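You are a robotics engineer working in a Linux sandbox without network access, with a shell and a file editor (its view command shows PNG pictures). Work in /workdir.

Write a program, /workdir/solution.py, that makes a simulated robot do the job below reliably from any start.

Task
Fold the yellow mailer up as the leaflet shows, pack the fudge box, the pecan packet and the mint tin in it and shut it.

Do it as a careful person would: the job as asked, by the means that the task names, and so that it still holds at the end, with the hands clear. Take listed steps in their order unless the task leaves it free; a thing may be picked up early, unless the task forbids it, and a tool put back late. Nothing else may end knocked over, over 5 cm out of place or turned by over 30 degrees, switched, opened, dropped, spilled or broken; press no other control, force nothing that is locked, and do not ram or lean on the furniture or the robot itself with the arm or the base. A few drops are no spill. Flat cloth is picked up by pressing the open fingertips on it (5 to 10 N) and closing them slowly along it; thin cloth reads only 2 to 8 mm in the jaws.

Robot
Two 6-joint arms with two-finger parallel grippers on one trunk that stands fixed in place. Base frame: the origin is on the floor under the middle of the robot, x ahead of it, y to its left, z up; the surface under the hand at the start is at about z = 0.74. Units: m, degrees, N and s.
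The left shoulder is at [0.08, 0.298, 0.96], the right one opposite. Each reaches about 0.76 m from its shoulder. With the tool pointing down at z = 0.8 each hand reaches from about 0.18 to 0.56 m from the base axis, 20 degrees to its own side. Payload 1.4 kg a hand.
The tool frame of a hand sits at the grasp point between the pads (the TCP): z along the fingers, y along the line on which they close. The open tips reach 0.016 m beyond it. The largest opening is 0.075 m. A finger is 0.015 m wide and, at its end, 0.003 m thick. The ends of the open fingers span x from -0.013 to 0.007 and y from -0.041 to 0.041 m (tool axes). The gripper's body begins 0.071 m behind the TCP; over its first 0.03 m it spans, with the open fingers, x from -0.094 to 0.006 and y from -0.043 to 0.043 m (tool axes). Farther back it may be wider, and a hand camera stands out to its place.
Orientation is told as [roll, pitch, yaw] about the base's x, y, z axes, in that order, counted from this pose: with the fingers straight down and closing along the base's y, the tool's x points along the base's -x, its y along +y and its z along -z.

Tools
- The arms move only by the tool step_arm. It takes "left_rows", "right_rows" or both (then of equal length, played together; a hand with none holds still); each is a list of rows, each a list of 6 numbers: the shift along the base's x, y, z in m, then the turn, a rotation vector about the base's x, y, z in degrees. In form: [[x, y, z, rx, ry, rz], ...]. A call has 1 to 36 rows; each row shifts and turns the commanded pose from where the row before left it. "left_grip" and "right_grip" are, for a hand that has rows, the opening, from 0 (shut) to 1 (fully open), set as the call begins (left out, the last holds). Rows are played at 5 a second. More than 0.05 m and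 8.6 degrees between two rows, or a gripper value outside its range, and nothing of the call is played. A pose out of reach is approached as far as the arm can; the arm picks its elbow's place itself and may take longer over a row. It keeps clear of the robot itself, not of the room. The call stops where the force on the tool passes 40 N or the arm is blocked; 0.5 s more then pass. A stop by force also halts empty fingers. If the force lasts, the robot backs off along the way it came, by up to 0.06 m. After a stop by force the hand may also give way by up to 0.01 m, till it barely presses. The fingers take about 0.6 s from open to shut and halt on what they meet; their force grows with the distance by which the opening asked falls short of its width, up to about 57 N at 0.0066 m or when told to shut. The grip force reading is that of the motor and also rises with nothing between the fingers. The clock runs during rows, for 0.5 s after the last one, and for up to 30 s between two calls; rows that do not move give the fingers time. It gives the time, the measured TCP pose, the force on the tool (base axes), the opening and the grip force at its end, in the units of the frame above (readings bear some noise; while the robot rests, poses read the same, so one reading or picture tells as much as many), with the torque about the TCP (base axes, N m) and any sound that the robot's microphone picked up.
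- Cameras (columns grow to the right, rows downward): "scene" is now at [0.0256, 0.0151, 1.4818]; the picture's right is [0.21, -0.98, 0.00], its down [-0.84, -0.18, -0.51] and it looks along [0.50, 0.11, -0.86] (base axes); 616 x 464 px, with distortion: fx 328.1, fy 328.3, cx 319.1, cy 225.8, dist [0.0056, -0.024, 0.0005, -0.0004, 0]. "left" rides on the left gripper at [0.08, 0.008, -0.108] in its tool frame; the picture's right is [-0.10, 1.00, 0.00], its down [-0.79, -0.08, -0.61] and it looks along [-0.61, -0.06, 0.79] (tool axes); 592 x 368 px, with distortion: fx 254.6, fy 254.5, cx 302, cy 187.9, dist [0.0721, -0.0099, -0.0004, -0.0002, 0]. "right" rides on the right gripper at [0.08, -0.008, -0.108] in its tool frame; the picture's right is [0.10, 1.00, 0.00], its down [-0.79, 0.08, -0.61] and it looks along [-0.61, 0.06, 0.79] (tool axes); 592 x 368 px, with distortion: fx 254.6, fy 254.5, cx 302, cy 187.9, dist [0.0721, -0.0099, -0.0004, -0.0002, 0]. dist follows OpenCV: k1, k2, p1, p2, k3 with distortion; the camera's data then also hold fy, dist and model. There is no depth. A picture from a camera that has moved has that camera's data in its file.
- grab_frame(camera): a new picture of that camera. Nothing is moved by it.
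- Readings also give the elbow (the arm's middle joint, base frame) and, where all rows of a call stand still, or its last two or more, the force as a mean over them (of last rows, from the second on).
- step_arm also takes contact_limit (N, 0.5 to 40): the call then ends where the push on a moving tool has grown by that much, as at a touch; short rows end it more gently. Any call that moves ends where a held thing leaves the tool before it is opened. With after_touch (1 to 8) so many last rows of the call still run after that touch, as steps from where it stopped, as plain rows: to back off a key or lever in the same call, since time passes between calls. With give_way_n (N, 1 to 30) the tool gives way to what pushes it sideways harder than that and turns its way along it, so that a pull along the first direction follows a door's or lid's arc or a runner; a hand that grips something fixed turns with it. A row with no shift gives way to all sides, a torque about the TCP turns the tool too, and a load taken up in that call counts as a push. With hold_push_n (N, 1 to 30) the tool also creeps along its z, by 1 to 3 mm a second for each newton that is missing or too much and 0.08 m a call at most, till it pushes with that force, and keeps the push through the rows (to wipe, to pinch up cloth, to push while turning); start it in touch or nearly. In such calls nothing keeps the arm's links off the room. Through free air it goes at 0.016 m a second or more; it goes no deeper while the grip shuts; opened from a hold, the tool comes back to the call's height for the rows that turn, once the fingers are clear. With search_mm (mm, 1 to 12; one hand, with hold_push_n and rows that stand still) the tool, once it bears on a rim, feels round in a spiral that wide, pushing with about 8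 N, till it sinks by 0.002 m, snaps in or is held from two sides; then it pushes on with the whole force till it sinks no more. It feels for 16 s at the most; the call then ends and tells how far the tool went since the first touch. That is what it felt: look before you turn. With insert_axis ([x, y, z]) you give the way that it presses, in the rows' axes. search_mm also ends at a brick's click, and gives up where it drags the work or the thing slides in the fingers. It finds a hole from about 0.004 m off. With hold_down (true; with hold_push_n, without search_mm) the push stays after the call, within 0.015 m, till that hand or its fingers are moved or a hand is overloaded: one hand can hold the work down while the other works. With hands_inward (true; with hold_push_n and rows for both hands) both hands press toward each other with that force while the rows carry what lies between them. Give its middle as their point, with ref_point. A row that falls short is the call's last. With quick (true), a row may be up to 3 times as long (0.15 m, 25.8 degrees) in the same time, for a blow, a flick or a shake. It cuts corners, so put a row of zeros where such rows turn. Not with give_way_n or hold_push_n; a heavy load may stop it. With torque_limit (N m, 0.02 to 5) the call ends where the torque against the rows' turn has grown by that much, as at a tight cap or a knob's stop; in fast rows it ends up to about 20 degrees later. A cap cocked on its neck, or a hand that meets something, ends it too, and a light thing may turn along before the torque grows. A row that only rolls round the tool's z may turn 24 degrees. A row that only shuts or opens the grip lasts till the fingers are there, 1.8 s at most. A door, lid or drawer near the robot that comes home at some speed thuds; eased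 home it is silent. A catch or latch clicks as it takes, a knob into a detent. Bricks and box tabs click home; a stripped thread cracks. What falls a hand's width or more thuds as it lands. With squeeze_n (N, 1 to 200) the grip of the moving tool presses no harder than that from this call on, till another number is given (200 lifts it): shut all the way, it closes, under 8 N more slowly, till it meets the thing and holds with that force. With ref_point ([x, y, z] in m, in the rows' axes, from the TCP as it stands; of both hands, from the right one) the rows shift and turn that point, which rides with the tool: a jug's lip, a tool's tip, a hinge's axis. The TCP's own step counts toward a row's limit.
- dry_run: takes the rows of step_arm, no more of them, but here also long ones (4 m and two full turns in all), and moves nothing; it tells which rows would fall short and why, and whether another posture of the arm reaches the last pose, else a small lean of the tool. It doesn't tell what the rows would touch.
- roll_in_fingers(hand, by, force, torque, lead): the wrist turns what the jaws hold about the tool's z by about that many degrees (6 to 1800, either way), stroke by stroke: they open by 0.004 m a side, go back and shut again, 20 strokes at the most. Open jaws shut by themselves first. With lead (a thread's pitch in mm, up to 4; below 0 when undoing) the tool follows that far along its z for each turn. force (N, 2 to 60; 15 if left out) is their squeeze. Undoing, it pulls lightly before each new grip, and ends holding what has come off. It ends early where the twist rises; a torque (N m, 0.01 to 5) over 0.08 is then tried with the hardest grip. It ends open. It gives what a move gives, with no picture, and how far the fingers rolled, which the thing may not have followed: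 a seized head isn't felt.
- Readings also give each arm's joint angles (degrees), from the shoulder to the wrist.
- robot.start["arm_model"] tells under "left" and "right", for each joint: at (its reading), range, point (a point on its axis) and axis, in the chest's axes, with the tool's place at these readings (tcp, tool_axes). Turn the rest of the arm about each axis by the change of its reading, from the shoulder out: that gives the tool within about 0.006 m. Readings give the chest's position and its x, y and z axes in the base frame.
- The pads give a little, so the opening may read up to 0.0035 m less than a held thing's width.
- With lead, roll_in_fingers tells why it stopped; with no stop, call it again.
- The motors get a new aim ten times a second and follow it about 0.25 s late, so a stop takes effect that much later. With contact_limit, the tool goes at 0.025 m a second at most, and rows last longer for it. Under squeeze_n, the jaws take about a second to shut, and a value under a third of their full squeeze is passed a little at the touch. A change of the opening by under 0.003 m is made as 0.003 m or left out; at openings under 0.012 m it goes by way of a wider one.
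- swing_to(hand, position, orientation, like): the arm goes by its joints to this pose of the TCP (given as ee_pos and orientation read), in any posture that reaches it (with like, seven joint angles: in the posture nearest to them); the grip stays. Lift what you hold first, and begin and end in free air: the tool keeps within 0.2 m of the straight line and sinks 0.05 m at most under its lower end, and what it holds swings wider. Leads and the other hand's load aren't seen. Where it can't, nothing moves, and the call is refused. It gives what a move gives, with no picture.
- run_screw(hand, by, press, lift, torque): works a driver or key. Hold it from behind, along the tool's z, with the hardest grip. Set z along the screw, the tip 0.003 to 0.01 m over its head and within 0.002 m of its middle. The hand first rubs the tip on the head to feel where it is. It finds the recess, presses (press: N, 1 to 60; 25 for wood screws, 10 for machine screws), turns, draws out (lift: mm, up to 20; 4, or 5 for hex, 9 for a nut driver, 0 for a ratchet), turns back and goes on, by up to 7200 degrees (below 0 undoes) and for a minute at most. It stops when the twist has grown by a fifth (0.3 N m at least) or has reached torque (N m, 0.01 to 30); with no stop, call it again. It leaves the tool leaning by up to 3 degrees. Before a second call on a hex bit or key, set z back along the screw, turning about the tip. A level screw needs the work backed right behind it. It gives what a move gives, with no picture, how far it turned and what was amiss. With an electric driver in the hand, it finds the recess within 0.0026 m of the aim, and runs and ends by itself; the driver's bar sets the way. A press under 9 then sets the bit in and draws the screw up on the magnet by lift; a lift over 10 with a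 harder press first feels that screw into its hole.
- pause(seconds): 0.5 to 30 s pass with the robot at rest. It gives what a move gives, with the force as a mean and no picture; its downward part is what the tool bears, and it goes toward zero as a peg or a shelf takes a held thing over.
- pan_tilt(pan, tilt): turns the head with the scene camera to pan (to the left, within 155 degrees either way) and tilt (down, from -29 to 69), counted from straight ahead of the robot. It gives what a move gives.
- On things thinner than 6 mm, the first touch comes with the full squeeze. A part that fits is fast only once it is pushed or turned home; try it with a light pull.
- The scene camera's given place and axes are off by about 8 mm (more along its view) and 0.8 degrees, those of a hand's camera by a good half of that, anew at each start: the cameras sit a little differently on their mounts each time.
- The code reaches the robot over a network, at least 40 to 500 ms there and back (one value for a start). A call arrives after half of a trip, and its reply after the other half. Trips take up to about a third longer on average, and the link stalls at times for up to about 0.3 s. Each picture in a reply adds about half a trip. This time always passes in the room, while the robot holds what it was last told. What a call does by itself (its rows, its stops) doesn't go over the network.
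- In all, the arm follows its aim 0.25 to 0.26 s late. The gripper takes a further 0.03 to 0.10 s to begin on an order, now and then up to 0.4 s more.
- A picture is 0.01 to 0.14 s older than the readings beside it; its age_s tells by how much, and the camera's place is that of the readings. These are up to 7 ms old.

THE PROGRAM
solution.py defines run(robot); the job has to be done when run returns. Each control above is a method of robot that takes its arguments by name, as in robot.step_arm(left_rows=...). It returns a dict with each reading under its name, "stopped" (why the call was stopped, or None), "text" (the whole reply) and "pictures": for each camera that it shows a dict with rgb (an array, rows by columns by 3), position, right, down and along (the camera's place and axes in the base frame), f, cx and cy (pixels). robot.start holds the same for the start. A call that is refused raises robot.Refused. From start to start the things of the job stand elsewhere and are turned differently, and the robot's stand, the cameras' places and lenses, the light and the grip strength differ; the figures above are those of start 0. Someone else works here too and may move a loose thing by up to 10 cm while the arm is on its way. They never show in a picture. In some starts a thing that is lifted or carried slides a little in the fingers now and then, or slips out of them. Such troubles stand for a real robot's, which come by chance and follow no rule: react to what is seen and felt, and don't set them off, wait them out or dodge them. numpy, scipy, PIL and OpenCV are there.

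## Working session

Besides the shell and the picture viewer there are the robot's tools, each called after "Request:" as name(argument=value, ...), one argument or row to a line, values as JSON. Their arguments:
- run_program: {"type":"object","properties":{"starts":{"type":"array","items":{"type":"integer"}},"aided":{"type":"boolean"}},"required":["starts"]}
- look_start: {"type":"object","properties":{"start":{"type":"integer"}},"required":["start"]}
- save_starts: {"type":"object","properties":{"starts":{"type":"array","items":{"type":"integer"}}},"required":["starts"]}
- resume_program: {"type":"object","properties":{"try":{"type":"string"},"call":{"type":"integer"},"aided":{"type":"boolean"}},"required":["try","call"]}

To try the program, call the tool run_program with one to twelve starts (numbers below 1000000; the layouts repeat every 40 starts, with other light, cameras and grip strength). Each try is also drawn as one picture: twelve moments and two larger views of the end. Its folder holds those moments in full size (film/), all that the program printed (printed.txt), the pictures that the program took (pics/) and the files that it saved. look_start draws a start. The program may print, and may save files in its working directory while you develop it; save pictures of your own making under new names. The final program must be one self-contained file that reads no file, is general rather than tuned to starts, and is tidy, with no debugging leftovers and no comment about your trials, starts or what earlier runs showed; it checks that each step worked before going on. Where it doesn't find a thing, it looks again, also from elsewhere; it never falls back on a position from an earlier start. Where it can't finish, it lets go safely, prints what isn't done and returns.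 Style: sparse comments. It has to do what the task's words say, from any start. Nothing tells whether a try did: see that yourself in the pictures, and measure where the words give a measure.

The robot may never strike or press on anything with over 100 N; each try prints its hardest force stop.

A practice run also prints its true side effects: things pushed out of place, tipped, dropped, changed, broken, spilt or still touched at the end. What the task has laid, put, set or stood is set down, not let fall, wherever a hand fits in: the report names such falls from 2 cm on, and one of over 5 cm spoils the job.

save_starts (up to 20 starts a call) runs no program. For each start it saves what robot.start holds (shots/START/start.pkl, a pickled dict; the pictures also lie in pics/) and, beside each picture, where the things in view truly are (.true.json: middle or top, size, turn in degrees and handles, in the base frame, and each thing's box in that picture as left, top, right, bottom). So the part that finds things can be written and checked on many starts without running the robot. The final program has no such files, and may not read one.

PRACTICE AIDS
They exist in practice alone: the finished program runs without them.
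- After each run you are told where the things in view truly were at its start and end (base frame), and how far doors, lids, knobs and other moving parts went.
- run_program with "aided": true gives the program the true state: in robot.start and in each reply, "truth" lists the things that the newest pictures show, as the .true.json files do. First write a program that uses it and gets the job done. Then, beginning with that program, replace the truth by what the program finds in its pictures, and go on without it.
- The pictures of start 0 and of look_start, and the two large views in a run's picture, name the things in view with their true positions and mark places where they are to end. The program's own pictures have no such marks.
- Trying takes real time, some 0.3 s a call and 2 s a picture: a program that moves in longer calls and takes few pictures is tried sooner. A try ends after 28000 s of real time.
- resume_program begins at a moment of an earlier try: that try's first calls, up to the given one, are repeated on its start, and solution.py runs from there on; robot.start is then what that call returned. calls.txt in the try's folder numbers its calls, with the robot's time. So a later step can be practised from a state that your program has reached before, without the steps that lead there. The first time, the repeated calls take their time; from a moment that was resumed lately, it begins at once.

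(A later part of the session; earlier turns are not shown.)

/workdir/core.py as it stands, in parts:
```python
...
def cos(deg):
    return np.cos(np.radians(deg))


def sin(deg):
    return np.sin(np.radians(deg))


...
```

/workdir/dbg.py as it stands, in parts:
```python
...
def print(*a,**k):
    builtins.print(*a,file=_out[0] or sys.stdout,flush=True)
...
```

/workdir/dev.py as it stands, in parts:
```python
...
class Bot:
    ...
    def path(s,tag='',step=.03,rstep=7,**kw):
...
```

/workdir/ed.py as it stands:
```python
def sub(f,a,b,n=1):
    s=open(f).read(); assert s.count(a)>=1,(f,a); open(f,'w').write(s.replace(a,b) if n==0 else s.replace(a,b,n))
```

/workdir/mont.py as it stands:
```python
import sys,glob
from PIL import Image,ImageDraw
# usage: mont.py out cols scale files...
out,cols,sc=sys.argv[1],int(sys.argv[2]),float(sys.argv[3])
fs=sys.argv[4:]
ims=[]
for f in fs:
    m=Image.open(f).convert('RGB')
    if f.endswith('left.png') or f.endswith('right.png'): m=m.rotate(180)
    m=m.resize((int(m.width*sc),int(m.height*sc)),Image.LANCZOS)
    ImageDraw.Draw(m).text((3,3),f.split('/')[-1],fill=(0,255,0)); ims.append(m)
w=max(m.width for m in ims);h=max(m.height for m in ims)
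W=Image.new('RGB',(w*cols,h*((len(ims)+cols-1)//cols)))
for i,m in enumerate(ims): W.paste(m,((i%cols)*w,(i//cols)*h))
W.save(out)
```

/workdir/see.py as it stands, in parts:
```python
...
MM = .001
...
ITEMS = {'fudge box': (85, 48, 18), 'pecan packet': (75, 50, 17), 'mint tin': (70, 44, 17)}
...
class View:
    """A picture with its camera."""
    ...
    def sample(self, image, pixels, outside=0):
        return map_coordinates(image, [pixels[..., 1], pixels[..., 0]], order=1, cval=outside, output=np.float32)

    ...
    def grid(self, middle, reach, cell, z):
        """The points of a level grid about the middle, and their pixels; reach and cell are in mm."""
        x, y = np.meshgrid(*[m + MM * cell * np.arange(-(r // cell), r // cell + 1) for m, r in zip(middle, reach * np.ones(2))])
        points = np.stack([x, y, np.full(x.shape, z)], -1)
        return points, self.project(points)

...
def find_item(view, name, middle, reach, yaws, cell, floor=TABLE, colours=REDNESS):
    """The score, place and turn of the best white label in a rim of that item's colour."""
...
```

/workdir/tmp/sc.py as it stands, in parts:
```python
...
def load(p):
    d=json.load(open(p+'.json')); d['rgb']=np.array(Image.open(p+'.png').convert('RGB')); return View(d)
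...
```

```bash
cd /workdir; cat tmp/fake_all.txt | cut -c1-170; for d in runs/133_*; do echo $d $(awk '/STEP shut/{on=1} on&&/looked/{match($0,/ L=[0-9-]+/); printf "%s", substr($0,RSTART,RLENGTH); if(match($0,/ T=[0-9-]+/)) printf "/%s", substr($0,RSTART+3,RLENGTH-3)}' $d/dbg.txt); done; head -30 runs/133_start3019/dbg.txt | cut -c1-200; ls runs/133_start3019/pics | head -40 | tr '\n' ' '
```

```text
0 None 814s cpu11 444 [0.4  0.11 1.  ]; park mint [ 0.44 -0.38]; park peca [0.52 0.42]; lead f; lead f; lead b; lead b; park fudg [0.3 0.4]
1 None 774s cpu7 420 [  0.52  -0.13 156.  ]; park mint [ 0.35 -0.42]; park peca [0.35 0.38]; lead f; lead b; lead b
2 None 776s cpu6 425 [  0.41   0.08 -70.  ]; park mint [ 0.36 -0.38]; park peca [0.44 0.38]; lead f; lead b; park fudg [0.34 0.34]
3 None 774s cpu8 420 [ 0.41 -0.    8.  ]; park peca [0.51 0.44]; lead f; lead f; lead b
4 None 748s cpu6 410 [  0.4   0.  -77. ]; park mint [ 0.34 -0.38]; park peca [0.38 0.38]; lead f; lead b
5 None 798s cpu11 430 [ 0.34 -0.09  1.  ]; park fudg [0.34 0.38]; park peca [0.52 0.36]; lead f; lead f; lead b; lead b
6 None 791s cpu10 429 [0.34 0.   4.  ]; park fudg [0.42 0.38]; park peca [0.54 0.36]; lead f; lead f; lead b; lead b
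7 None 767s cpu7 425 [ 0.44 -0.13 49.  ]; park fudg [0.39 0.38]; park mint [ 0.49 -0.42]; park peca [0.55 0.34]; lead f; lead b
8 None 749s cpu6 409 [  0.41   0.03 -96.  ]; park mint [ 0.32 -0.38]; park peca [0.52 0.36]; lead f; lead b
9 None 735s cpu6 398 [  0.39   0.17 -56.  ]; park mint [ 0.33 -0.38]; lead f; lead b
10 None 825s cpu11 447 [0.46 0.04 7.  ]; park peca [0.53 0.38]; park mint [ 0.47 -0.38]; lead f; lead f; lead b; rake fudge box[-0.06 -0.1   0.  ]; rake fudge box[-0.1  -
11 None 780s cpu7 424 [ 0.36 -0.25 60.  ]; park fudg [0.36 0.38]; park peca [0.26 0.42]; lead f; lead b; park mint [ 0.3  -0.42]
12 None 783s cpu8 433 [   0.46   -0.02 -155.  ]; park fudg [0.38 0.38]; park peca [0.52 0.36]; park mint [ 0.42 -0.38]; lead f; lead b; lead b
13 None 772s cpu10 420 [ 0.43 -0.02 13.  ]; park fudg [0.51 0.36]; lead f; lead f; lead b
14 None 795s cpu14 430 [  0.31  -0.14 -10.  ]; park peca [0.52 0.36]; park fudg [0.32 0.38]; lead f; lead f; lead b; lead b
15 None 802s cpu17 434 [  0.39   0.08 -19.  ]; park mint [ 0.41 -0.38]; lead f; lead f; lead b; lead b; rake pecan packet[-0.11  0.    0.  ]; park peca [0.51 0.32]
16 None 768s cpu17 415 [  0.44   0.14 -16.  ]; park mint [ 0.51 -0.36]; lead f; lead f; lead b; lead b
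17 None 730s cpu5 402 [  0.42   0.13 145.  ]; park mint [ 0.34 -0.38]; park fudg [0.3  0.46]; lead b
18 None 765s cpu11 414 [  0.33  -0.   -29.  ]; park mint [ 0.4  -0.38]; lead f; lead f; lead b; lead b
19 None 743s cpu11 405 [   0.54   -0.06 -151.  ]; park peca [0.3 0.4]; lead f; lead b; lead b
20 None 726s cpu8 395 [  0.46   0.16 -71.  ]; park mint [ 0.38 -0.38]; lead f; lead b
21 None 782s cpu10 421 [  0.44   0.03 -15.  ]; park mint [ 0.52 -0.36]; lead f; lead f; lead b
22 None 728s cpu7 397 [  0.47   0.04 163.  ]; park mint [ 0.32 -0.38]; lead f; lead b
23 None 821s cpu9 449 [ 0.43  0.   -4.  ]; park mint [ 0.41 -0.38]; park peca [0.55 0.34]; lead f; lead f; lead b; park fudg [0.35 0.36]
24 None 828s cpu15 450 [  0.35  -0.05 -14.  ]; rake pecan packet[-0.11  0.    0.  ]; park peca [0.52 0.4 ]; park mint [ 0.42 -0.38]; park fudg [0.4  0.38]; lead f; lead f
25 None 881s cpu11 473 [  0.45  -0.04 -26.  ]; rake pecan packet[-0.08  0.07  0.  ]; rake pecan packet[-0.08  0.07  0.  ]; park peca [0.44 0.38]; rake mint tin[-0.11  0. 
26 None 785s cpu9 422 [0.46 0.01 9.  ]; park mint [ 0.54 -0.36]; lead f; lead f; lead b
27 None 783s cpu8 433 [   0.48   -0.1  -179.  ]; park fudg [0.39 0.38]; park peca [0.55 0.34]; park mint [ 0.33 -0.38]; lead f; lead b; lead b
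28 None 780s cpu9 421 [ 0.44  0.04 -9.  ]; park mint [ 0.55 -0.34]; lead f; lead f; lead b
29 None 804s cpu12 443 [ 0.29 -0.15 17.  ]; park peca [0.36 0.38]; park fudg [0.52 0.36]; park mint [ 0.52 -0.36]; lead f; lead f; lead b; lead b
30 None 809s cpu13 443 [ 0.37 -0.15 27.  ]; park fudg [0.5  0.36]; park peca [0.32 0.38]; park mint [ 0.34 -0.44]; lead f; lead f; lead b; lead b
31 None 737s cpu7 397 [ 0.41 -0.09 56.  ]; park peca [0.54 0.36]; lead f; lead b
32 None 754s cpu6 410 [  0.39  -0.04 -93.  ]; park peca [0.37 0.38]; park mint [ 0.33 -0.44]; lead f; lead b
33 None 805s cpu11 442 [  0.29   0.03 -32.  ]; park peca [0.53 0.36]; park mint [ 0.35 -0.38]; park fudg [0.33 0.38]; lead f; lead f; lead b; lead b
34 None 764s cpu7 423 [  0.38  -0.07 -29.  ]; park peca [0.54 0.36]; park fudg [0.32 0.38]; park mint [ 0.4  -0.38]; lead f; lead b
35 None 819s cpu10 442 [0.41 0.08 2.  ]; park mint [ 0.54 -0.36]; park fudg [0.38 0.42]; park peca [0.52 0.4 ]; lead f; lead f; lead b; lead b
36 None 749s cpu7 411 [ 0.46 -0.16 69.  ]; park peca [0.53 0.36]; park fudg [0.38 0.38]; lead f; lead b
37 None 777s cpu7 425 [ 0.41 -0.06 54.  ]; park fudg [0.33 0.38]; park peca [0.51 0.36]; park mint [ 0.33 -0.38]; lead f; lead b
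38 None 766s cpu6 424 [   0.42   -0.03 -112.  ]; park peca [0.44 0.38]; park fudg [0.3 0.4]; lead f; lead b; park mint [ 0.3 -0.4]
39 None 793s cpu7 431 [  0.47   0.01 176.  ]; park mint [ 0.32 -0.38]; rake pecan packet[0.11 0.   0.  ]; park peca [0.44 0.38]; park fudg [0.32 0.38]; lead f; lead b
runs/133_start3015 L=61/2 L=64/21 L=46 L=84/95 L=92/88
runs/133_start3017 L=60/2 L=63/21 L=46/48 L=85/95 L=92/88
runs/133_start3018 L=60/2 L=63/20 L=44/49 L=78/100 L=92/88
runs/133_start3019
runs/133_start3020 L=60/2 L=63/21 L=44/49 L=83/96 L=91/88
runs/133_start3021 L=61/1 L=64/21 L=48 L=78/100 L=92/88
runs/133_start3022 L=60 L=64/20 L=48/49 L=83/96 L=92/88
runs/133_start3023 L=61/1 L=64/21 L=44/49 L=75/102 L=92/88
runs/133_start3024 L=61/1 L=64/19 L=46/48 L=79/99 L=92/88
runs/133_start3025 L=60/2 L=63/21 L=45 L=79/99 L=92/88
runs/133_start3026 L=61 L=64/20 L=45/48 L=75/102 L=92/88
runs/133_start3053 L=60/2 L=63/22 L=44/50 L=74/102 L=92/88
[1] 1s STEP survey
[19] 36s TROUBLE survey the left camera does not see the mailer 
[20] 37s STEP survey
[38] 69s TROUBLE survey the left camera does not see the mailer 
[39] 70s STEP survey
[57] 103s TROUBLE survey the left camera does not see the mailer 
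[58] 104s STEP survey
[76] 137s TROUBLE survey the left camera does not see the mailer 
[77] 138s STEP survey
[95] 170s TROUBLE survey the left camera does not see the mailer 
[96] 171s STEP survey
[114] 204s TROUBLE survey the left camera does not see the mailer 
[115] 205s STEP survey
[133] 237s TROUBLE survey the left camera does not see the mailer 
[134] 238s STEP survey
[152] 271s TROUBLE survey the left camera does not see the mailer 
Traceback (most recent call last):
  File "/workdir/job.py", line 227, in work
    self.insist(*self.left_to_do[0][1:])
    ~~~~~~~~~~~^^^^^^^^^^^^^^^^^^^^^^^^^
  File "/workdir/job.py", line 205, in insist
    return step(*args)
  File "/workdir/sight.py", line 142, in survey
    raise Trouble(f'the {hand} camera does not see the mailer')
core.Trouble: the left camera does not see the mailer
[152] 271s END 13:53:02 13:58:10
000_left.json 000_left.png 000_right.json 000_right.png 000_scene.json 000_scene.png 003_scene.json 003_scene.png 006_left.json 006_left.png 007_scene.json 007_scene.png 009_left.json 009_left.png 010_scene.json 010_scene.png 013_left.json 013_left.png 014_scene.json 014_scene.png 017_left.json 017_left.png 018_scene.json 018_scene.png 020_left.json 020_left.png 022_scene.json 022_scene.png 027_scene.json 027_scene.png 029_left.json 029_left.png 031_scene.json 031_scene.png 033_left.json 033_left.png 034_scene.json 034_scene.png 037_left.json 037_left.png 
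```

```bash
cd /workdir && sed -n 60,332p see.py
```

```text
BORDERS = {name: border(panel[3]) for name, panel in PANELS.items()}


def least_squares(residuals, x, rounds=3):
    for _ in range(rounds):
        r = residuals(x)
        J = np.array([residuals(x + 1e-5 * e) - r for e in np.eye(len(x))]).T / 1e-5
        w = (1 + r ** 2 / 4) ** -.5
        x = x - np.linalg.lstsq(J * w[:, None], r * w, rcond=None)[0]
    return x


class View:
    """A picture with its camera."""

    def __init__(self, picture):
        self.rgb = picture['rgb']
        self.p = np.array(picture['position'], float)
        self.R = Rotation.from_matrix(np.array([picture[k] for k in ('right', 'down', 'along')]).T).as_matrix()
        self.told = self.p, self.R
        self.K = np.array([[picture['f'], 0, picture['cx']], [0, picture.get('fy', picture['f']), picture['cy']], [0, 0, 1.]])
        self.dist = np.array(picture.get('dist', [0] * 5), float)
        r, g, b = np.moveaxis(self.rgb.astype(np.float32), 2, 0)
        self.yellow = np.minimum(r, 1.4 * g) - b
        self.share = self.yellow / (np.maximum(r, g) + 12)
        self.hidden = np.zeros(r.shape, np.uint8)

    def project(self, points):
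        c = (points - self.p) @ self.R
        x, y = np.moveaxis(c[..., :2] / np.maximum(c[..., 2:], .001), -1, 0)
        k1, k2, p1, p2, k3 = self.dist
        r = np.minimum(x * x + y * y, 3)
        gain = 1 + r * (k1 + r * (k2 + r * k3))
        bent = np.stack([x * gain + 2 * p1 * x * y + p2 * (r + 2 * x * x), y * gain + 2 * p2 * x * y + p1 * (r + 2 * y * y)], -1)
        return np.clip(bent * np.diag(self.K)[:2] + self.K[:2, 2], -3000, 3000)

    def on_plane(self, pixels, z):
        flat = cv2.undistortPoints(np.array(pixels, float).reshape(-1, 1, 2), self.K, self.dist).reshape(-1, 2)
        rays = np.c_[flat, np.ones(len(flat))] @ self.R.T
        return self.p + rays * (z - self.p[2]) / rays[:, 2:]

    def sample(self, image, pixels, outside=0):
        return map_coordinates(image, [pixels[..., 1], pixels[..., 0]], order=1, cval=outside, output=np.float32)

    def evidence(self):
        return np.float32(np.where(self.share > .42, 1, np.where(self.rgb.max(2) > 30, -1, 0)) * (self.hidden == 0))

    def clear(self, pixels):
        return self.sample(self.hidden, pixels, 1) == 0

    def grid(self, middle, reach, cell, z):
        """The points of a level grid about the middle, and their pixels; reach and cell are in mm."""
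        x, y = np.meshgrid(*[m + MM * cell * np.arange(-(r // cell), r // cell + 1) for m, r in zip(middle, reach * np.ones(2))])
        points = np.stack([x, y, np.full(x.shape, z)], -1)
        return points, self.project(points)

    def hide_limb(self, a, b, radius):
        for point in np.linspace(a, b, 12):
            cv2.circle(self.hidden, np.int32(self.project(point)), int(radius * self.K[0, 0] / max((point - self.p) @ self.R[:, 2], .1)), 1, -1)

    def hide_hand(self, tip, R, width, margin=8):
        mask = np.zeros_like(self.hidden)
        parts = [[(x, y, -up) for up in (.078, .11) for x in (-.105, .006) for y in (-.055, .055)]]
        for s in (-1, 1):
            parts.append([point for up, back, thick in FINGER for point in ((.005, s * width / 2, -up), (.005, s * (width / 2 + thick), -up), (-back, s * width / 2, -up))])
        for part in parts:
            cv2.fillConvexPoly(mask, cv2.convexHull(np.int32(self.project(tip + np.array(part) @ R.T))), 1)
        self.hidden |= cv2.dilate(mask, np.ones((2 * margin + 1,) * 2))

    def apex(self, near):
        """Where a fingertip ends in front of the card, close to that pixel."""
        u, v = np.meshgrid(near[0] + np.arange(-30, 30, .25), near[1] + np.arange(-26, 26, .25))
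        yellow = self.sample(self.yellow, np.stack([u, v], -1))
        card = self.sample(self.share, np.stack([u, v], -1)) > .45
        if card.mean() < .5:
            return None
        level = cv2.blur(yellow * card, (41, 41)) / (cv2.blur(np.float32(card), (41, 41)) + 1e-6)
        labels = cv2.connectedComponents(np.uint8(yellow <= np.maximum(.55 * level, 15)))[1]
        finger = labels == np.bincount(labels[-1][labels[-1] > 0], minlength=2)[1:].argmax() + 1
        if not finger.any():
            return None
        top = v[finger].min()
        end, stem = finger & (v < top + 1.5), finger & (abs(v - top - 6) < .5)
        if top < v.min() + 2 or not stem.any() or np.ptp(u[stem]) > 14 or abs(u[stem].mean() - u[end].mean()) > 4:
            return None
        return np.array([u[end].mean(), top])


def flat_shape(yaw, cell=4, size=300):
    image = np.zeros((2 * size // cell + 1,) * 2, np.float32)
    for panel in PANELS.values():
        cv2.fillPoly(image, [np.int32((panel[3] @ turn(Z, yaw).T + size)[:, :2] / cell * 16)], 1, shift=4)
    return image


def find_blank(view, middle, reach, yaws, cell=4):
    """The place and turn at which the flat blank covers the yellow best, and the share of it that is seen yellow."""
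    points, pixels = view.grid(middle, reach + 300, cell, TABLE + .0027)
    evidence = np.float32(np.where(view.sample(view.share, pixels) > .42, 1, -.4) * view.clear(pixels))
    best = -np.inf,
    for yaw in yaws:
        shape = flat_shape(yaw, cell)
        _, score, _, (i, j) = cv2.minMaxLoc(cv2.matchTemplate(evidence, shape, cv2.TM_CCORR))
        best = max(best, (score / shape.sum(), *points[j + 300 // cell, i + 300 // cell, :2], yaw))
    return np.array([best[1], best[2], TABLE]), best[3], best[0]


def flat_outline():
    shape, marks = flat_shape(0, 1), np.concatenate(list(BORDERS.values()), 1)
    outside = [shape[tuple(np.int32(np.round(marks[0] + d * marks[2] + 300))[:, 1::-1].T)] == 0 for d in (2, 4, 6)]
    return marks[:, np.all(outside, 0)]


OUTLINE = flat_outline()


def outward(view, points, along, out):
    """The pixels of points on an edge, the outward directions there, and the pixels per mm."""
    pixels = view.project(points)
    step = view.project(points + MM * along) - pixels
    scale = np.linalg.norm(step, axis=1, keepdims=True) + 1e-9
    across = step[:, ::-1] * [1, -1] / scale
    return pixels, across * np.sign(((view.project(points + MM * out) - pixels) * across).sum(1, keepdims=True)), scale


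def match_edge(view, pixels, across, reach):
    """For pixels of the card's outline: the nearby edge of the yellow, and which were found."""
    steps = np.arange(-reach - 3, reach + 3.1, .5)
    line = pixels[:, None] + across[:, None] * steps[:, None]
    yellow, share = view.sample(view.yellow, line), view.sample(view.share, line)
    rows = np.arange(len(pixels))[:, None]
    window = (yellow[:, 4:-8] - yellow[:, 8:-4]).argmax(1)[:, None] + np.arange(1, 12)
    slope = yellow[rows, window]
    offset = steps[window[:, 0]] + .5 * np.clip((slope - slope[:, -1:]) / (slope[:, :1] - slope[:, -1:] + .001), 0, 1).sum(1) - .25
    found = (share[rows, window][:, 0] > .45) & (share[rows, window][:, -1] < .3) & view.clear(line[rows, window]).all(1) & view.clear(pixels)
    return pixels + across * offset[:, None], found


def place_camera(view, t, R, spread=(.02, .05)):
    """Moves the camera to where it sees the flat blank as pictured; tells what share of the outline in view fits."""
    points, along, out = OUTLINE @ R.T
    points = t + MM * (points + 2 * HALF * Z)
    p, axes, x = view.p, view.R, np.zeros(6)

    def residuals(x):
        view.p, view.R = p + spread[0] * x[:3], rotation(spread[1] * x[3:]) @ axes
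        return np.r_[((view.project(points) - edge) * across * np.sqrt(np.minimum(scale, 1))).sum(1)[found] / max(.5, reach / 4), x]
    for reach in (20, 20, 20, 12, 8, 4, 3):
        pixels, across, scale = outward(view, points, along, out)
        edge, found = match_edge(view, pixels, across, reach)
        x = least_squares(residuals, x)
        misfit = residuals(x)[:-6]
    weight = scale[:, 0] * view.clear(pixels + 4 * across) * view.clear(pixels - 4 * across) * ((points - view.p) @ view.R[:, 2] > .02)
    fitting = weight[found][abs(misfit) < 2]
    return fitting.sum() / weight.sum() if np.count_nonzero(fitting) >= 75 else 0


class Shape:
    """The partly folded mailer as a camera sees it."""

    def __init__(self, view, t, yaw, angles):
        self.view, self.t, self.yaw, self.angles = view, t, yaw, angles
        self.faces, R = {}, turn(Z, yaw)
        for name, (axes, origin) in fold(angles).items():
            axes, origin = R @ axes, t + MM * R @ origin
            self.faces[name] = axes, origin + MM * HALF * axes[:, 2] * np.sign((view.p - origin) @ axes[:, 2])

    def changed(self, shift=0, yaw=0, angles={}):
        return Shape(self.view, self.t + shift, self.yaw + yaw, {**self.angles, **angles})

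    def mask(self):
        mask = np.zeros_like(self.view.hidden)
        for name, (axes, origin) in self.faces.items():
            cv2.fillPoly(mask, [np.int32(16 * self.view.project(origin + MM * PANELS[name][3] @ axes.T))], 1, shift=4)
        return mask

    def marks(self):
        return np.concatenate([BORDERS[name] @ axes.T * [[[MM]], [[1]], [[1]]] + np.outer(X, origin)[:, None] for name, (axes, origin) in self.faces.items()], 1)

    def score(self, evidence):
        return float(evidence[self.mask() > 0].sum())

    def slid(self, evidence, reach):
        """The best score within so many pixels, and the shape that is moved there."""
        mask = self.mask()
        left, top, width, height = cv2.boundingRect(mask)
        area = np.pad(evidence, reach)[top:top + height + 2 * reach, left:left + width + 2 * reach]
        _, score, _, place = cv2.minMaxLoc(cv2.matchTemplate(area, np.float32(mask[top:top + height, left:left + width]), cv2.TM_CCORR))
        middle = self.view.project(self.t + .02 * Z)
        return score, self.changed(np.diff(self.view.on_plane([middle, middle + place - reach], TABLE + .02), axis=0)[0])

    def fitted(self, expected, doubts):
        """The shape whose outline lies on the edges of the yellow, with its angles near those expected."""
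        names, shape = list(doubts), self
        spread = np.array([doubts[name] for name in names], float)
        x = np.r_[0, 0, 0, [(self.angles[name] - expected[name]) / doubts[name] for name in names]]

        def build(x):
            return self.changed(np.r_[.02 * x[:2], 0], 5 * x[2], dict(zip(names, [expected[name] for name in names] + spread * x[3:])))

        def residuals(x):
            return np.r_[((self.view.project(build(x).marks()[0][used]) - edge[used]) * across[used]).sum(1) / max(.7, reach / 3), x]
        for reach in (5, 3, 2):
            mask, (pixels, across, _) = shape.mask(), outward(self.view, *shape.marks())
            edge, used = match_edge(self.view, pixels, across, reach)
            for step in (-2.5, 2, 4):
                used &= (self.view.sample(mask, pixels + step * across) > .5) == (step < 0)
            x = least_squares(residuals, x, 2)
            shape = build(x)
        return shape


def find_mailer(view, t, yaw, expected, doubts):
    """The shape near the expected one that explains the yellow best, and the share of the yellow that it explains."""
    evidence, start = view.evidence(), Shape(view, t, yaw, expected)
    near = cv2.dilate(start.mask(), np.ones((101, 101)))
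    total, best = (evidence[near > 0] > 0).sum() + 1, (-np.inf, start)
    loose = [name for name in doubts if doubts[name] > 5]

    def bend(shape):
        for name in loose:
            tries = [shape.changed(angles={name: a}) for a in np.arange(-2.5, 2.6, .25) * doubts[name] + expected[name] if -6 < a < 115]
            shape = max(tries, key=lambda s: s.score(evidence) - 12 * ((s.angles[name] - expected[name]) / doubts[name]) ** 2)
        return shape
    for yaws, reach in (([0], 4), (range(-12, 13, 4), 25), (range(-60, 61, 6), 60)):
        backs = expected['back'] + doubts['back'] * np.arange(-1.5, 1.6, .75) if 'back' in loose else [expected['back']]
        shape = max((start.changed(0, a, {'back': back}).slid(evidence, reach) for a in yaws for back in backs), key=lambda found: found[0])[1]
        shape = bend(bend(shape).slid(evidence, 5)[1]).fitted(expected, doubts)
        best = max(best, (shape.score(evidence) / total, shape), key=lambda found: found[0])
        if best[0] > .9:
            break
    return best[1], best[0]


def find_leaflet(view):
    """The two ends of the foot of the white board that stands behind the work, or None."""
    points, pixels = view.grid((.72, 0), (260, 620), 4, TABLE)
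    white = np.log(view.sample(view.rgb.min(2), pixels) + 12)
    u, v = np.meshgrid(*[np.arange(-240, 241, 4)] * 2)
    best = 0, None
    for yaw in range(-24, 25, 2):
        depth, along = u * cos(yaw) + v * sin(yaw), v * cos(yaw) - u * sin(yaw)
        steps = [(abs(along - middle) < 45) * np.sign(depth) * (abs(depth) < 18) for middle in (-135, -45, 45, 135)]
        steps += [(abs(depth - 30) < 20) * np.sign(190 - end * along) * (abs(end * along - 190) < 30) * 1 for end in (-1, 1)]
        steps = np.array([cv2.filter2D(white, -1, np.float32(step / (step > 0).sum())) for step in steps])
        score = (steps[:4].min(0) + steps.mean(0)) * (abs(points[..., 1]) < .42)
        if score.max() > best[0]:
            best = score.max(), points[np.unravel_index(score.argmax(), score.shape)] + np.outer([-.19, .19], turn(Z, yaw)[:, 1])
    return best


def find_item(view, name, middle, reach, yaws, cell, floor=TABLE, colours=REDNESS):
    """The score, place and turn of the best white label in a rim of that item's colour."""
    (length, width, height), (low, high) = ITEMS[name], colours[name]
    points, pixels = view.grid(middle, np.add(reach, 48), cell, floor + MM * height)
    image = np.stack([view.sample(view.rgb[..., k], pixels) for k in (0, 1)], -1) + 5
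    pale = np.log(image.min(2) + 7)
    u, v = np.meshgrid(*[cell * np.arange(-(48 // cell), 48 // cell + 1)] * 2)
    best, inner = (-np.inf,), (slice(48 // cell, -(48 // cell)),) * 2
    for yaw in yaws:
        a, b = u * cos(yaw) + v * sin(yaw), v * cos(yaw) - u * sin(yaw)
        sides = []
        for out, along in ((a - .435 * length, b / width), (-a - .435 * length, b / width), (b - .39 * width, a / length), (-b - .39 * width, a / length)):
            kernel = -out * np.exp(-out ** 2 / 14) * (abs(along) < .36)
            sides.append(cv2.filter2D(pale, -1, kernel / np.where(kernel > 0, kernel[kernel > 0].sum(), -kernel[kernel < 0].sum()))[inner])
        rim = cv2.filter2D(image, -1, np.float32(abs(np.maximum(abs(a) - .435 * length, abs(b) - .39 * width) - 4) < 4))[inner]
        redness = np.log(rim[..., 0] / rim[..., 1])
        score = (np.mean(sides, 0) + np.min(sides, 0)) * (redness > low) * (redness < high)
        k = np.unravel_index(score.argmax(), score.shape)
        best = max(best, (score[k], points[inner][k] - MM * height * Z, yaw), key=lambda found: found[0])
    return best
```

```bash
cd /workdir && python3 mont.py tmp/a.png 3 0.85 runs/133_start3019/pics/003_scene.png runs/133_start3019/pics/006_left.png runs/133_start3019/pics/009_left.png runs/133_start3019/pics/013_left.png runs/133_start3019/pics/017_left.png runs/133_start3019/pics/020_left.png
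```

```text
(no output)
```

View /workdir/tmp/a.png

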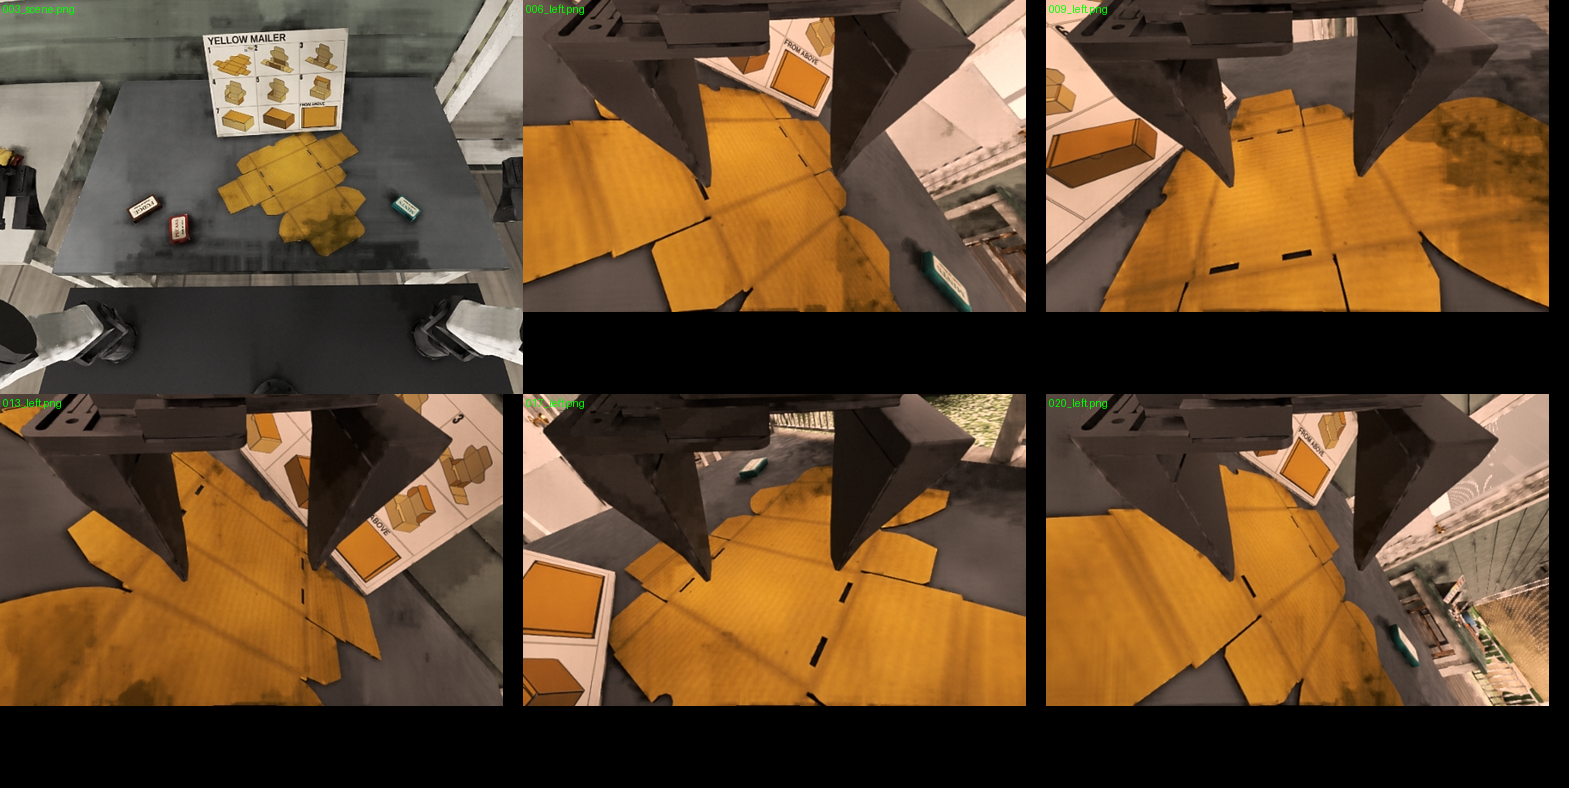

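```bash
cd /workdir && cat > tmp/cast.py <<'E'
import sys,glob,pickle; sys.path.insert(0,'/workdir')
from see import *
np.set_printoptions(precision=2,suppress=True,linewidth=200)
rows=[]
for d in sorted(glob.glob('runs/1[23]*_start*')):
    for cam in ('left','right','scene'):
        fs=sorted(glob.glob(f'{d}/p0[0-3]?_{cam}.pkl'))[:5]
        if not fs: continue
        G=[];T=[];C=[];W=[]
        for f in fs:
            v=View(pickle.load(open(f,'rb'))); im=v.rgb.astype(float)
            h,w=im.shape[:2]
            g=im[10:55,150:280].reshape(-1,3) if cam!='scene' else im[385:440,200:420].reshape(-1,3)
            G.append(np.median(g,0))
            card=v.share>.5
            ring=(cv2.dilate(np.uint8(card),np.ones((25,25)))>0)&(cv2.dilate(np.uint8(card),np.ones((9,9)))==0)&(im.max(2)>45)&(im.max(2)<170)
            T.append(np.r_[np.median(im[ring],0),np.median(v.share[ring])]); C.append(np.r_[np.median(im[card],0),np.median(v.share[card])])
            rest=im[(v.share<.42)&(im.max(2)>25)&(im.max(2)<245)]
            W.append(np.median(np.log((rest+4)/(rest[:,1:2]+4)),0))
        G,T,C,W=[np.median(x,0) for x in (G,T,C,W)]
        rows.append((T[3],d[5:],cam,G,T,C,W))
rows.sort(key=lambda r:-r[0])
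for r in rows[:14]+rows[len(rows)//2:len(rows)//2+2]+rows[-8:]: print(r[1],r[2],'grip',r[3],np.log(r[3]/r[3][1])[[0,2]],'table',r[4],'card',r[5],'greyworld',r[6][[0,2]])
print(len(rows))
E
python3 tmp/cast.py
```

```text
133_start3019 left grip [160.  94.  29.] [ 0.53 -1.18] table [76.   62.   55.    0.25] card [188.   116.    33.     0.64] greyworld [ 0.21 -0.15]
133_start3019 scene grip [43. 41. 41.] [0.05 0.  ] table [75.   74.   71.    0.03] card [159.  113.   39.    0.7] greyworld [ 0.02 -0.05]
123_start2010 scene grip [43. 42. 42.] [0.02 0.  ] table [79.   79.   76.    0.03] card [187.  142.   46.    0.7] greyworld [ 0.02 -0.07]
133_start3020 right grip [165. 120.  45.] [ 0.32 -0.98] table [74.   73.   71.    0.03] card [173.   126.    42.     0.71] greyworld [ 0.04 -0.03]
123_start2010 right grip [149. 111.  36.] [ 0.29 -1.13] table [64.   64.   62.    0.01] card [156.  116.   37.    0.7] greyworld [ 0.01 -0.04]
129_start3012 right grip [132.  94.  33.] [ 0.34 -1.05] table [69.   69.   68.    0.01] card [133.    95.    33.     0.69] greyworld [ 0.02 -0.03]
123_start2010 left grip [148. 113.  42.] [ 0.27 -0.99] table [60. 62. 61.  0.] card [152.  114.   37.    0.7] greyworld [ 0.   -0.03]
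126_start3031 left grip [82. 72. 40.] [ 0.13 -0.59] table [70. 70. 67.  0.] card [147.   108.    36.     0.69] greyworld [-0.02 -0.03]
126_start3031 right grip [96. 73. 27.] [ 0.27 -0.99] table [73. 75. 73.  0.] card [124.    92.    32.     0.69] greyworld [-0.02 -0.02]
126_start3031 scene grip [48. 48. 48.] [0. 0.] table [73. 74. 72.  0.] card [160.   118.    41.     0.68] greyworld [ 0.   -0.04]
128_start3031 left grip [102.  83.  39.] [ 0.21 -0.76] table [71. 72. 69.  0.] card [148.   108.    36.     0.69] greyworld [-0.02 -0.03]
128_start3031 right grip [101.  76.  28.] [ 0.28 -1.  ] table [71. 74. 72.  0.] card [121.    90.    31.     0.69] greyworld [-0.02 -0.02]
128_start3031 scene grip [48. 48. 48.] [0. 0.] table [73. 74. 72.  0.] card [158.   116.    41.     0.69] greyworld [ 0.   -0.04]
129_start3004 scene grip [49. 48. 49.] [0.02 0.02] table [77. 77. 77.  0.] card [171.  128.   43.    0.7] greyworld [ 0.02 -0.03]
133_start3025 scene grip [44. 47. 50.] [-0.07  0.06] table [80.   86.   86.   -0.09] card [179.   144.    51.     0.67] greyworld [-0.04  0.  ]
129_start3010 scene grip [40. 43. 45.] [-0.07  0.05] table [74.   81.   82.   -0.09] card [171.   137.    48.     0.67] greyworld [-0.06  0.  ]
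133_start3015 scene grip [37. 41. 49.] [-0.1   0.18] table [70.   79.   90.   -0.22] card [147.   118.    46.     0.63] greyworld [-0.09  0.1 ]
129_start3016 scene grip [46. 50. 60.] [-0.08  0.18] table [73.   79.   92.   -0.22] card [185.   153.    58.     0.64] greyworld [-0.08  0.11]
128_start3002 scene grip [33. 38. 45.] [-0.14  0.17] table [60.   70.   79.   -0.23] card [129.   107.    41.     0.62] greyworld [-0.13  0.08]
126_start3002 scene grip [33. 38. 44.] [-0.14  0.15] table [60.   70.   80.   -0.23] card [129.   108.    41.     0.62] greyworld [-0.13  0.08]
123_start2027 right grip [104.  85.  33.] [ 0.2  -0.95] table [55.   62.   72.   -0.23] card [110.    91.    35.     0.62] greyworld [-0.11  0.12]
129_start3016 right grip [128. 106.  42.] [ 0.19 -0.93] table [65.   75.   87.   -0.24] card [142.   120.    44.     0.63] greyworld [-0.12  0.1 ]
123_start2027 left grip [104.  88.  52.] [ 0.17 -0.53] table [58.   67.   78.   -0.26] card [145.   123.    48.     0.62] greyworld [-0.12  0.13]
123_start2027 scene grip [34. 41. 51.] [-0.19  0.22] table [59.  71.  84.  -0.3] card [122.   105.    43.     0.59] greyworld [-0.17  0.14]
101
```

Request:
save_starts(
  starts=[7000,7001,7002,7003,7004,7005,7006,7007,7008,7009,7010,7011,7012,7013,7014,7015,7016,7017,7018,7019],
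)

```text
shots/7000: start.pkl, pics/000_scene.true.json, pics/000_right.true.json, pics/000_left.true.json
shots/7001: start.pkl, pics/000_scene.true.json, pics/000_right.true.json, pics/000_left.true.json
shots/7002: start.pkl, pics/000_scene.true.json, pics/000_right.true.json, pics/000_left.true.json
shots/7003: start.pkl, pics/000_scene.true.json, pics/000_right.true.json, pics/000_left.true.json
shots/7004: start.pkl, pics/000_scene.true.json, pics/000_right.true.json, pics/000_left.true.json
shots/7005: start.pkl, pics/000_scene.true.json, pics/000_right.true.json, pics/000_left.true.json
shots/7006: start.pkl, pics/000_scene.true.json, pics/000_right.true.json, pics/000_left.true.json
shots/7007: start.pkl, pics/000_scene.true.json, pics/000_right.true.json, pics/000_left.true.json
shots/7008: start.pkl, pics/000_scene.true.json, pics/000_right.true.json, pics/000_left.true.json
shots/7009: start.pkl, pics/000_scene.true.json, pics/000_right.true.json, pics/000_left.true.json
shots/7010: start.pkl, pics/000_scene.true.json, pics/000_right.true.json, pics/000_left.true.json
shots/7011: start.pkl, pics/000_scene.true.json, pics/000_right.true.json, pics/000_left.true.json
shots/7012: start.pkl, pics/000_scene.true.json, pics/000_right.true.json, pics/000_left.true.json
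shots/7013: start.pkl, pics/000_scene.true.json, pics/000_right.true.json, pics/000_left.true.json
shots/7014: start.pkl, pics/000_scene.true.json, pics/000_right.true.json, pics/000_left.true.json
shots/7015: start.pkl, pics/000_scene.true.json, pics/000_right.true.json, pics/000_left.true.json
shots/7016: start.pkl, pics/000_scene.true.json, pics/000_right.true.json, pics/000_left.true.json
shots/7017: start.pkl, pics/000_scene.true.json, pics/000_right.true.json, pics/000_left.true.json
shots/7018: start.pkl, pics/000_scene.true.json, pics/000_right.true.json, pics/000_left.true.json
shots/7019: start.pkl, pics/000_scene.true.json, pics/000_right.true.json, pics/000_left.true.json
```

Request:
save_starts(
  starts=[7020,7021,7022,7023,7024,7025,7026,7027,7028,7029,7030,7031,7032,7033,7034,7035,7036,7037,7038,7039],
)

```text
shots/7020: start.pkl, pics/000_scene.true.json, pics/000_right.true.json, pics/000_left.true.json
shots/7021: start.pkl, pics/000_scene.true.json, pics/000_right.true.json, pics/000_left.true.json
shots/7022: start.pkl, pics/000_scene.true.json, pics/000_right.true.json, pics/000_left.true.json
shots/7023: start.pkl, pics/000_scene.true.json, pics/000_right.true.json, pics/000_left.true.json
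shots/7024: start.pkl, pics/000_scene.true.json, pics/000_right.true.json, pics/000_left.true.json
shots/7025: start.pkl, pics/000_scene.true.json, pics/000_right.true.json, pics/000_left.true.json
shots/7026: start.pkl, pics/000_scene.true.json, pics/000_right.true.json, pics/000_left.true.json
shots/7027: start.pkl, pics/000_scene.true.json, pics/000_right.true.json, pics/000_left.true.json
shots/7028: start.pkl, pics/000_scene.true.json, pics/000_right.true.json, pics/000_left.true.json
shots/7029: start.pkl, pics/000_scene.true.json, pics/000_right.true.json, pics/000_left.true.json
shots/7030: start.pkl, pics/000_scene.true.json, pics/000_right.true.json, pics/000_left.true.json
shots/7031: start.pkl, pics/000_scene.true.json, pics/000_right.true.json, pics/000_left.true.json
shots/7032: start.pkl, pics/000_scene.true.json, pics/000_right.true.json, pics/000_left.true.json
shots/7033: start.pkl, pics/000_scene.true.json, pics/000_right.true.json, pics/000_left.true.json
shots/7034: start.pkl, pics/000_scene.true.json, pics/000_right.true.json, pics/000_left.true.json
shots/7035: start.pkl, pics/000_scene.true.json, pics/000_right.true.json, pics/000_left.true.json
shots/7036: start.pkl, pics/000_scene.true.json, pics/000_right.true.json, pics/000_left.true.json
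shots/7037: start.pkl, pics/000_scene.true.json, pics/000_right.true.json, pics/000_left.true.json
shots/7038: start.pkl, pics/000_scene.true.json, pics/000_right.true.json, pics/000_left.true.json
shots/7039: start.pkl, pics/000_scene.true.json, pics/000_right.true.json, pics/000_left.true.json
```

```bash
cd /workdir; ls shots | wc -l; ls shots/7000 shots/7000/pics; ls tmp/*.py
```

```text
80
shots/7000:
pics
start.pkl

shots/7000/pics:
000_left.json
000_left.png
000_left.true.json
000_right.json
000_right.png
000_right.true.json
000_scene.json
000_scene.png
000_scene.true.json
tmp/a.py
tmp/an.py
tmp/an2.py
tmp/an3.py
tmp/an4.py
tmp/an5.py
tmp/an6.py
tmp/beside_wrap.py
tmp/cal0.py
tmp/cal1.py
tmp/cal2.py
tmp/cal3.py
tmp/cal4.py
tmp/cast.py
tmp/chk.py
tmp/cov2.py
tmp/cov3.py
tmp/cover.py
tmp/crease_wrap.py
tmp/crop.py
tmp/crops.py
tmp/data.py
tmp/down.py
tmp/drag_wrap.py
tmp/drift.py
tmp/drift2.py
tmp/e1.py
tmp/endp.py
tmp/feet.py
tmp/final_119.py
tmp/final_122.py
tmp/final_125.py
tmp/fit0.py
tmp/foot36.py
tmp/fp.py
tmp/fs.py
tmp/g.py
tmp/gap.py
tmp/gap2.py
tmp/give.py
tmp/guard.py
tmp/guard2.py
tmp/h1.py
tmp/h2.py
tmp/hand.py
tmp/hit.py
tmp/holdroom.py
tmp/inbox.py
tmp/inhand.py
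tmp/it.py
tmp/items.py
tmp/l.py
tmp/lab.py
tmp/lay.py
tmp/lev.py
tmp/lev2.py
tmp/lev3.py
tmp/lid2.py
tmp/lid3.py
tmp/lidreach.py
tmp/lidreach2.py
tmp/lk.py
tmp/loosestat.py
tmp/pack_115.py
tmp/pk.py
tmp/plansim.py
tmp/q.py
tmp/r.py
tmp/raw.py
tmp/reach1.py
tmp/rect.py
tmp/resurvey.py
tmp/rimstat.py
tmp/rival.py
tmp/roll_wrap.py
tmp/s1.py
tmp/s16.py
tmp/sc.py
tmp/scan1.py
tmp/scan2.py
tmp/scan3.py
tmp/scan4.py
tmp/shotfit.py
tmp/shotstat.py
tmp/shut_wrap.py
tmp/span2.py
tmp/spans.py
tmp/spanstat.py
tmp/steps_115.py
tmp/t_items.py
tmp/t_loc.py
tmp/t_tint.py
tmp/tab.py
tmp/tab2.py
tmp/tips.py
tmp/top.py
tmp/tr.py
tmp/v1.py
tmp/v2.py
```

```bash
cd /workdir && cp see.py bak/see_133.py && python3 - <<'E'
from ed import sub
sub('see.py',"""class View:
    \"\"\"A picture with its camera.\"\"\"

    def __init__(self, picture):
        self.rgb = picture['rgb']
""","""def balanced(rgb):
    \"\"\"The picture without its colour cast: the table and the robot, which fill most of it, are grey.\"\"\"
    rgb = np.float32(rgb)
    tint = (rgb + 1) / (rgb[..., 1:2] + 1)
    grey = (abs(np.log(tint)).max(2) < .5) & (rgb.max(2) > 35) & (rgb.max(2) < 200)
    return rgb / np.median(tint[grey], 0) if grey.mean() > .05 else rgb


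class View:
    \"\"\"A picture with its camera.\"\"\"

    def __init__(self, picture):
        self.rgb = balanced(picture['rgb'])
""")
sub('see.py',"np.moveaxis(self.rgb.astype(np.float32), 2, 0)","np.moveaxis(self.rgb, 2, 0)")
E
cat > tmp/cast2.py <<'E'
import sys,glob,pickle,json; sys.path.insert(0,'/workdir')
import see
from see import *
np.set_printoptions(precision=2,suppress=True,linewidth=200)
bal=see.balanced
def rimred(v,t):
    name=t['name']; length,width,height=ITEMS[name]; c=np.array(t['centre']); best=None
    fit=find_item(v,name,c,24,t['yaw']+np.arange(-4,5,2),2,c[2]-MM*height/2,{name:(-9,9)})
    points,pixels=v.grid(fit[1],48,1,fit[1][2]+MM*height)
    if not ((pixels>0).all() and (pixels<v.rgb.shape[1::-1]).all()) or fit[0]<1.3: return
    u,w=np.meshgrid(*[np.arange(-48,49)]*2); yaw=fit[2]
    a,b=u*cos(yaw)+w*sin(yaw),w*cos(yaw)-u*sin(yaw)
    m=abs(np.maximum(abs(a)-.435*length,abs(b)-.39*width)-4)<4
    im=np.stack([v.sample(v.rgb[...,k],pixels) for k in (0,1)],-1)+5
    return np.log(im[m][:,0].sum()/im[m][:,1].sum())
out={}; casts=[]
for d in sorted(glob.glob('shots/*')):
    st=pickle.load(open(d+'/start.pkl','rb'))
    for cam,p in st['pictures'].items():
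        raw=np.float32(p['rgb']); b=bal(raw); casts.append((*np.log(raw.sum((0,1))/b.sum((0,1)))[[0,2]],d,cam))
        T=json.load(open(f'{d}/pics/000_{cam}.true.json')); T=T if isinstance(T,list) else T.get('things',T)
        for mode in (0,1):
            see.balanced=bal if mode else np.float32
            v=View(p)
            for t in T:
                if t['name'] in ITEMS:
                    r=rimred(v,t)
                    if r is not None: out.setdefault((t['name'],cam=='scene',mode),[]).append(r)
            card=v.share>.42
            if cam=='scene': out.setdefault(('card',1,mode),[]).append(np.median(v.share[card]))
casts.sort(key=lambda c:c[0]-c[1])
for c in casts[:4]+casts[-8:]: print(np.array(c[:2]),c[2:])
for k in sorted(out): print(k,len(out[k]),np.percentile(out[k],[0,3,50,97,100]))
E
time python3 tmp/cast2.py
```

```text
[-0.19  0.12] ('shots/21', 'scene')
[-0.19  0.12] ('shots/7015', 'left')
[-0.12  0.16] ('shots/32', 'left')
[-0.14  0.13] ('shots/21', 'left')
[ 0.03 -0.04] ('shots/0', 'left')
[ 0.   -0.07] ('shots/33', 'scene')
[ 0.03 -0.05] ('shots/7001', 'scene')
[-0.02 -0.1 ] ('shots/7023', 'scene')
[ 0.04 -0.08] ('shots/9', 'scene')
[ 0.08 -0.06] ('shots/7010', 'scene')
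[ 0.07 -0.07] ('shots/7033', 'scene')
[ 0.07 -0.09] ('shots/7013', 'right')
('card', 1, 0) 80 [0.6  0.62 0.66 0.69 0.69]
('card', 1, 1) 80 [0.66 0.67 0.68 0.69 0.7 ]
('fudge box', False, 0) 49 [0.06 0.09 0.19 0.31 0.32]
('fudge box', False, 1) 49 [0.12 0.16 0.25 0.33 0.34]
('fudge box', True, 0) 65 [0.04 0.07 0.16 0.25 0.29]
('fudge box', True, 1) 65 [0.14 0.15 0.2  0.25 0.29]
('mint tin', False, 0) 36 [-0.58 -0.56 -0.44 -0.34 -0.32]
('mint tin', False, 1) 36 [-0.55 -0.52 -0.41 -0.28 -0.27]
('mint tin', True, 0) 61 [-0.58 -0.56 -0.39 -0.27 -0.2 ]
('mint tin', True, 1) 61 [-0.47 -0.46 -0.36 -0.26 -0.22]
('pecan packet', False, 0) 62 [0.41 0.46 0.64 0.79 0.96]
('pecan packet', False, 1) 62 [0.45 0.48 0.69 0.86 1.  ]
('pecan packet', True, 0) 40 [0.38 0.48 0.61 0.75 0.77]
('pecan packet', True, 1) 40 [0.5  0.53 0.64 0.76 0.77]
real	0m43.175s
user	0m42.836s
sys	0m0.427s
```

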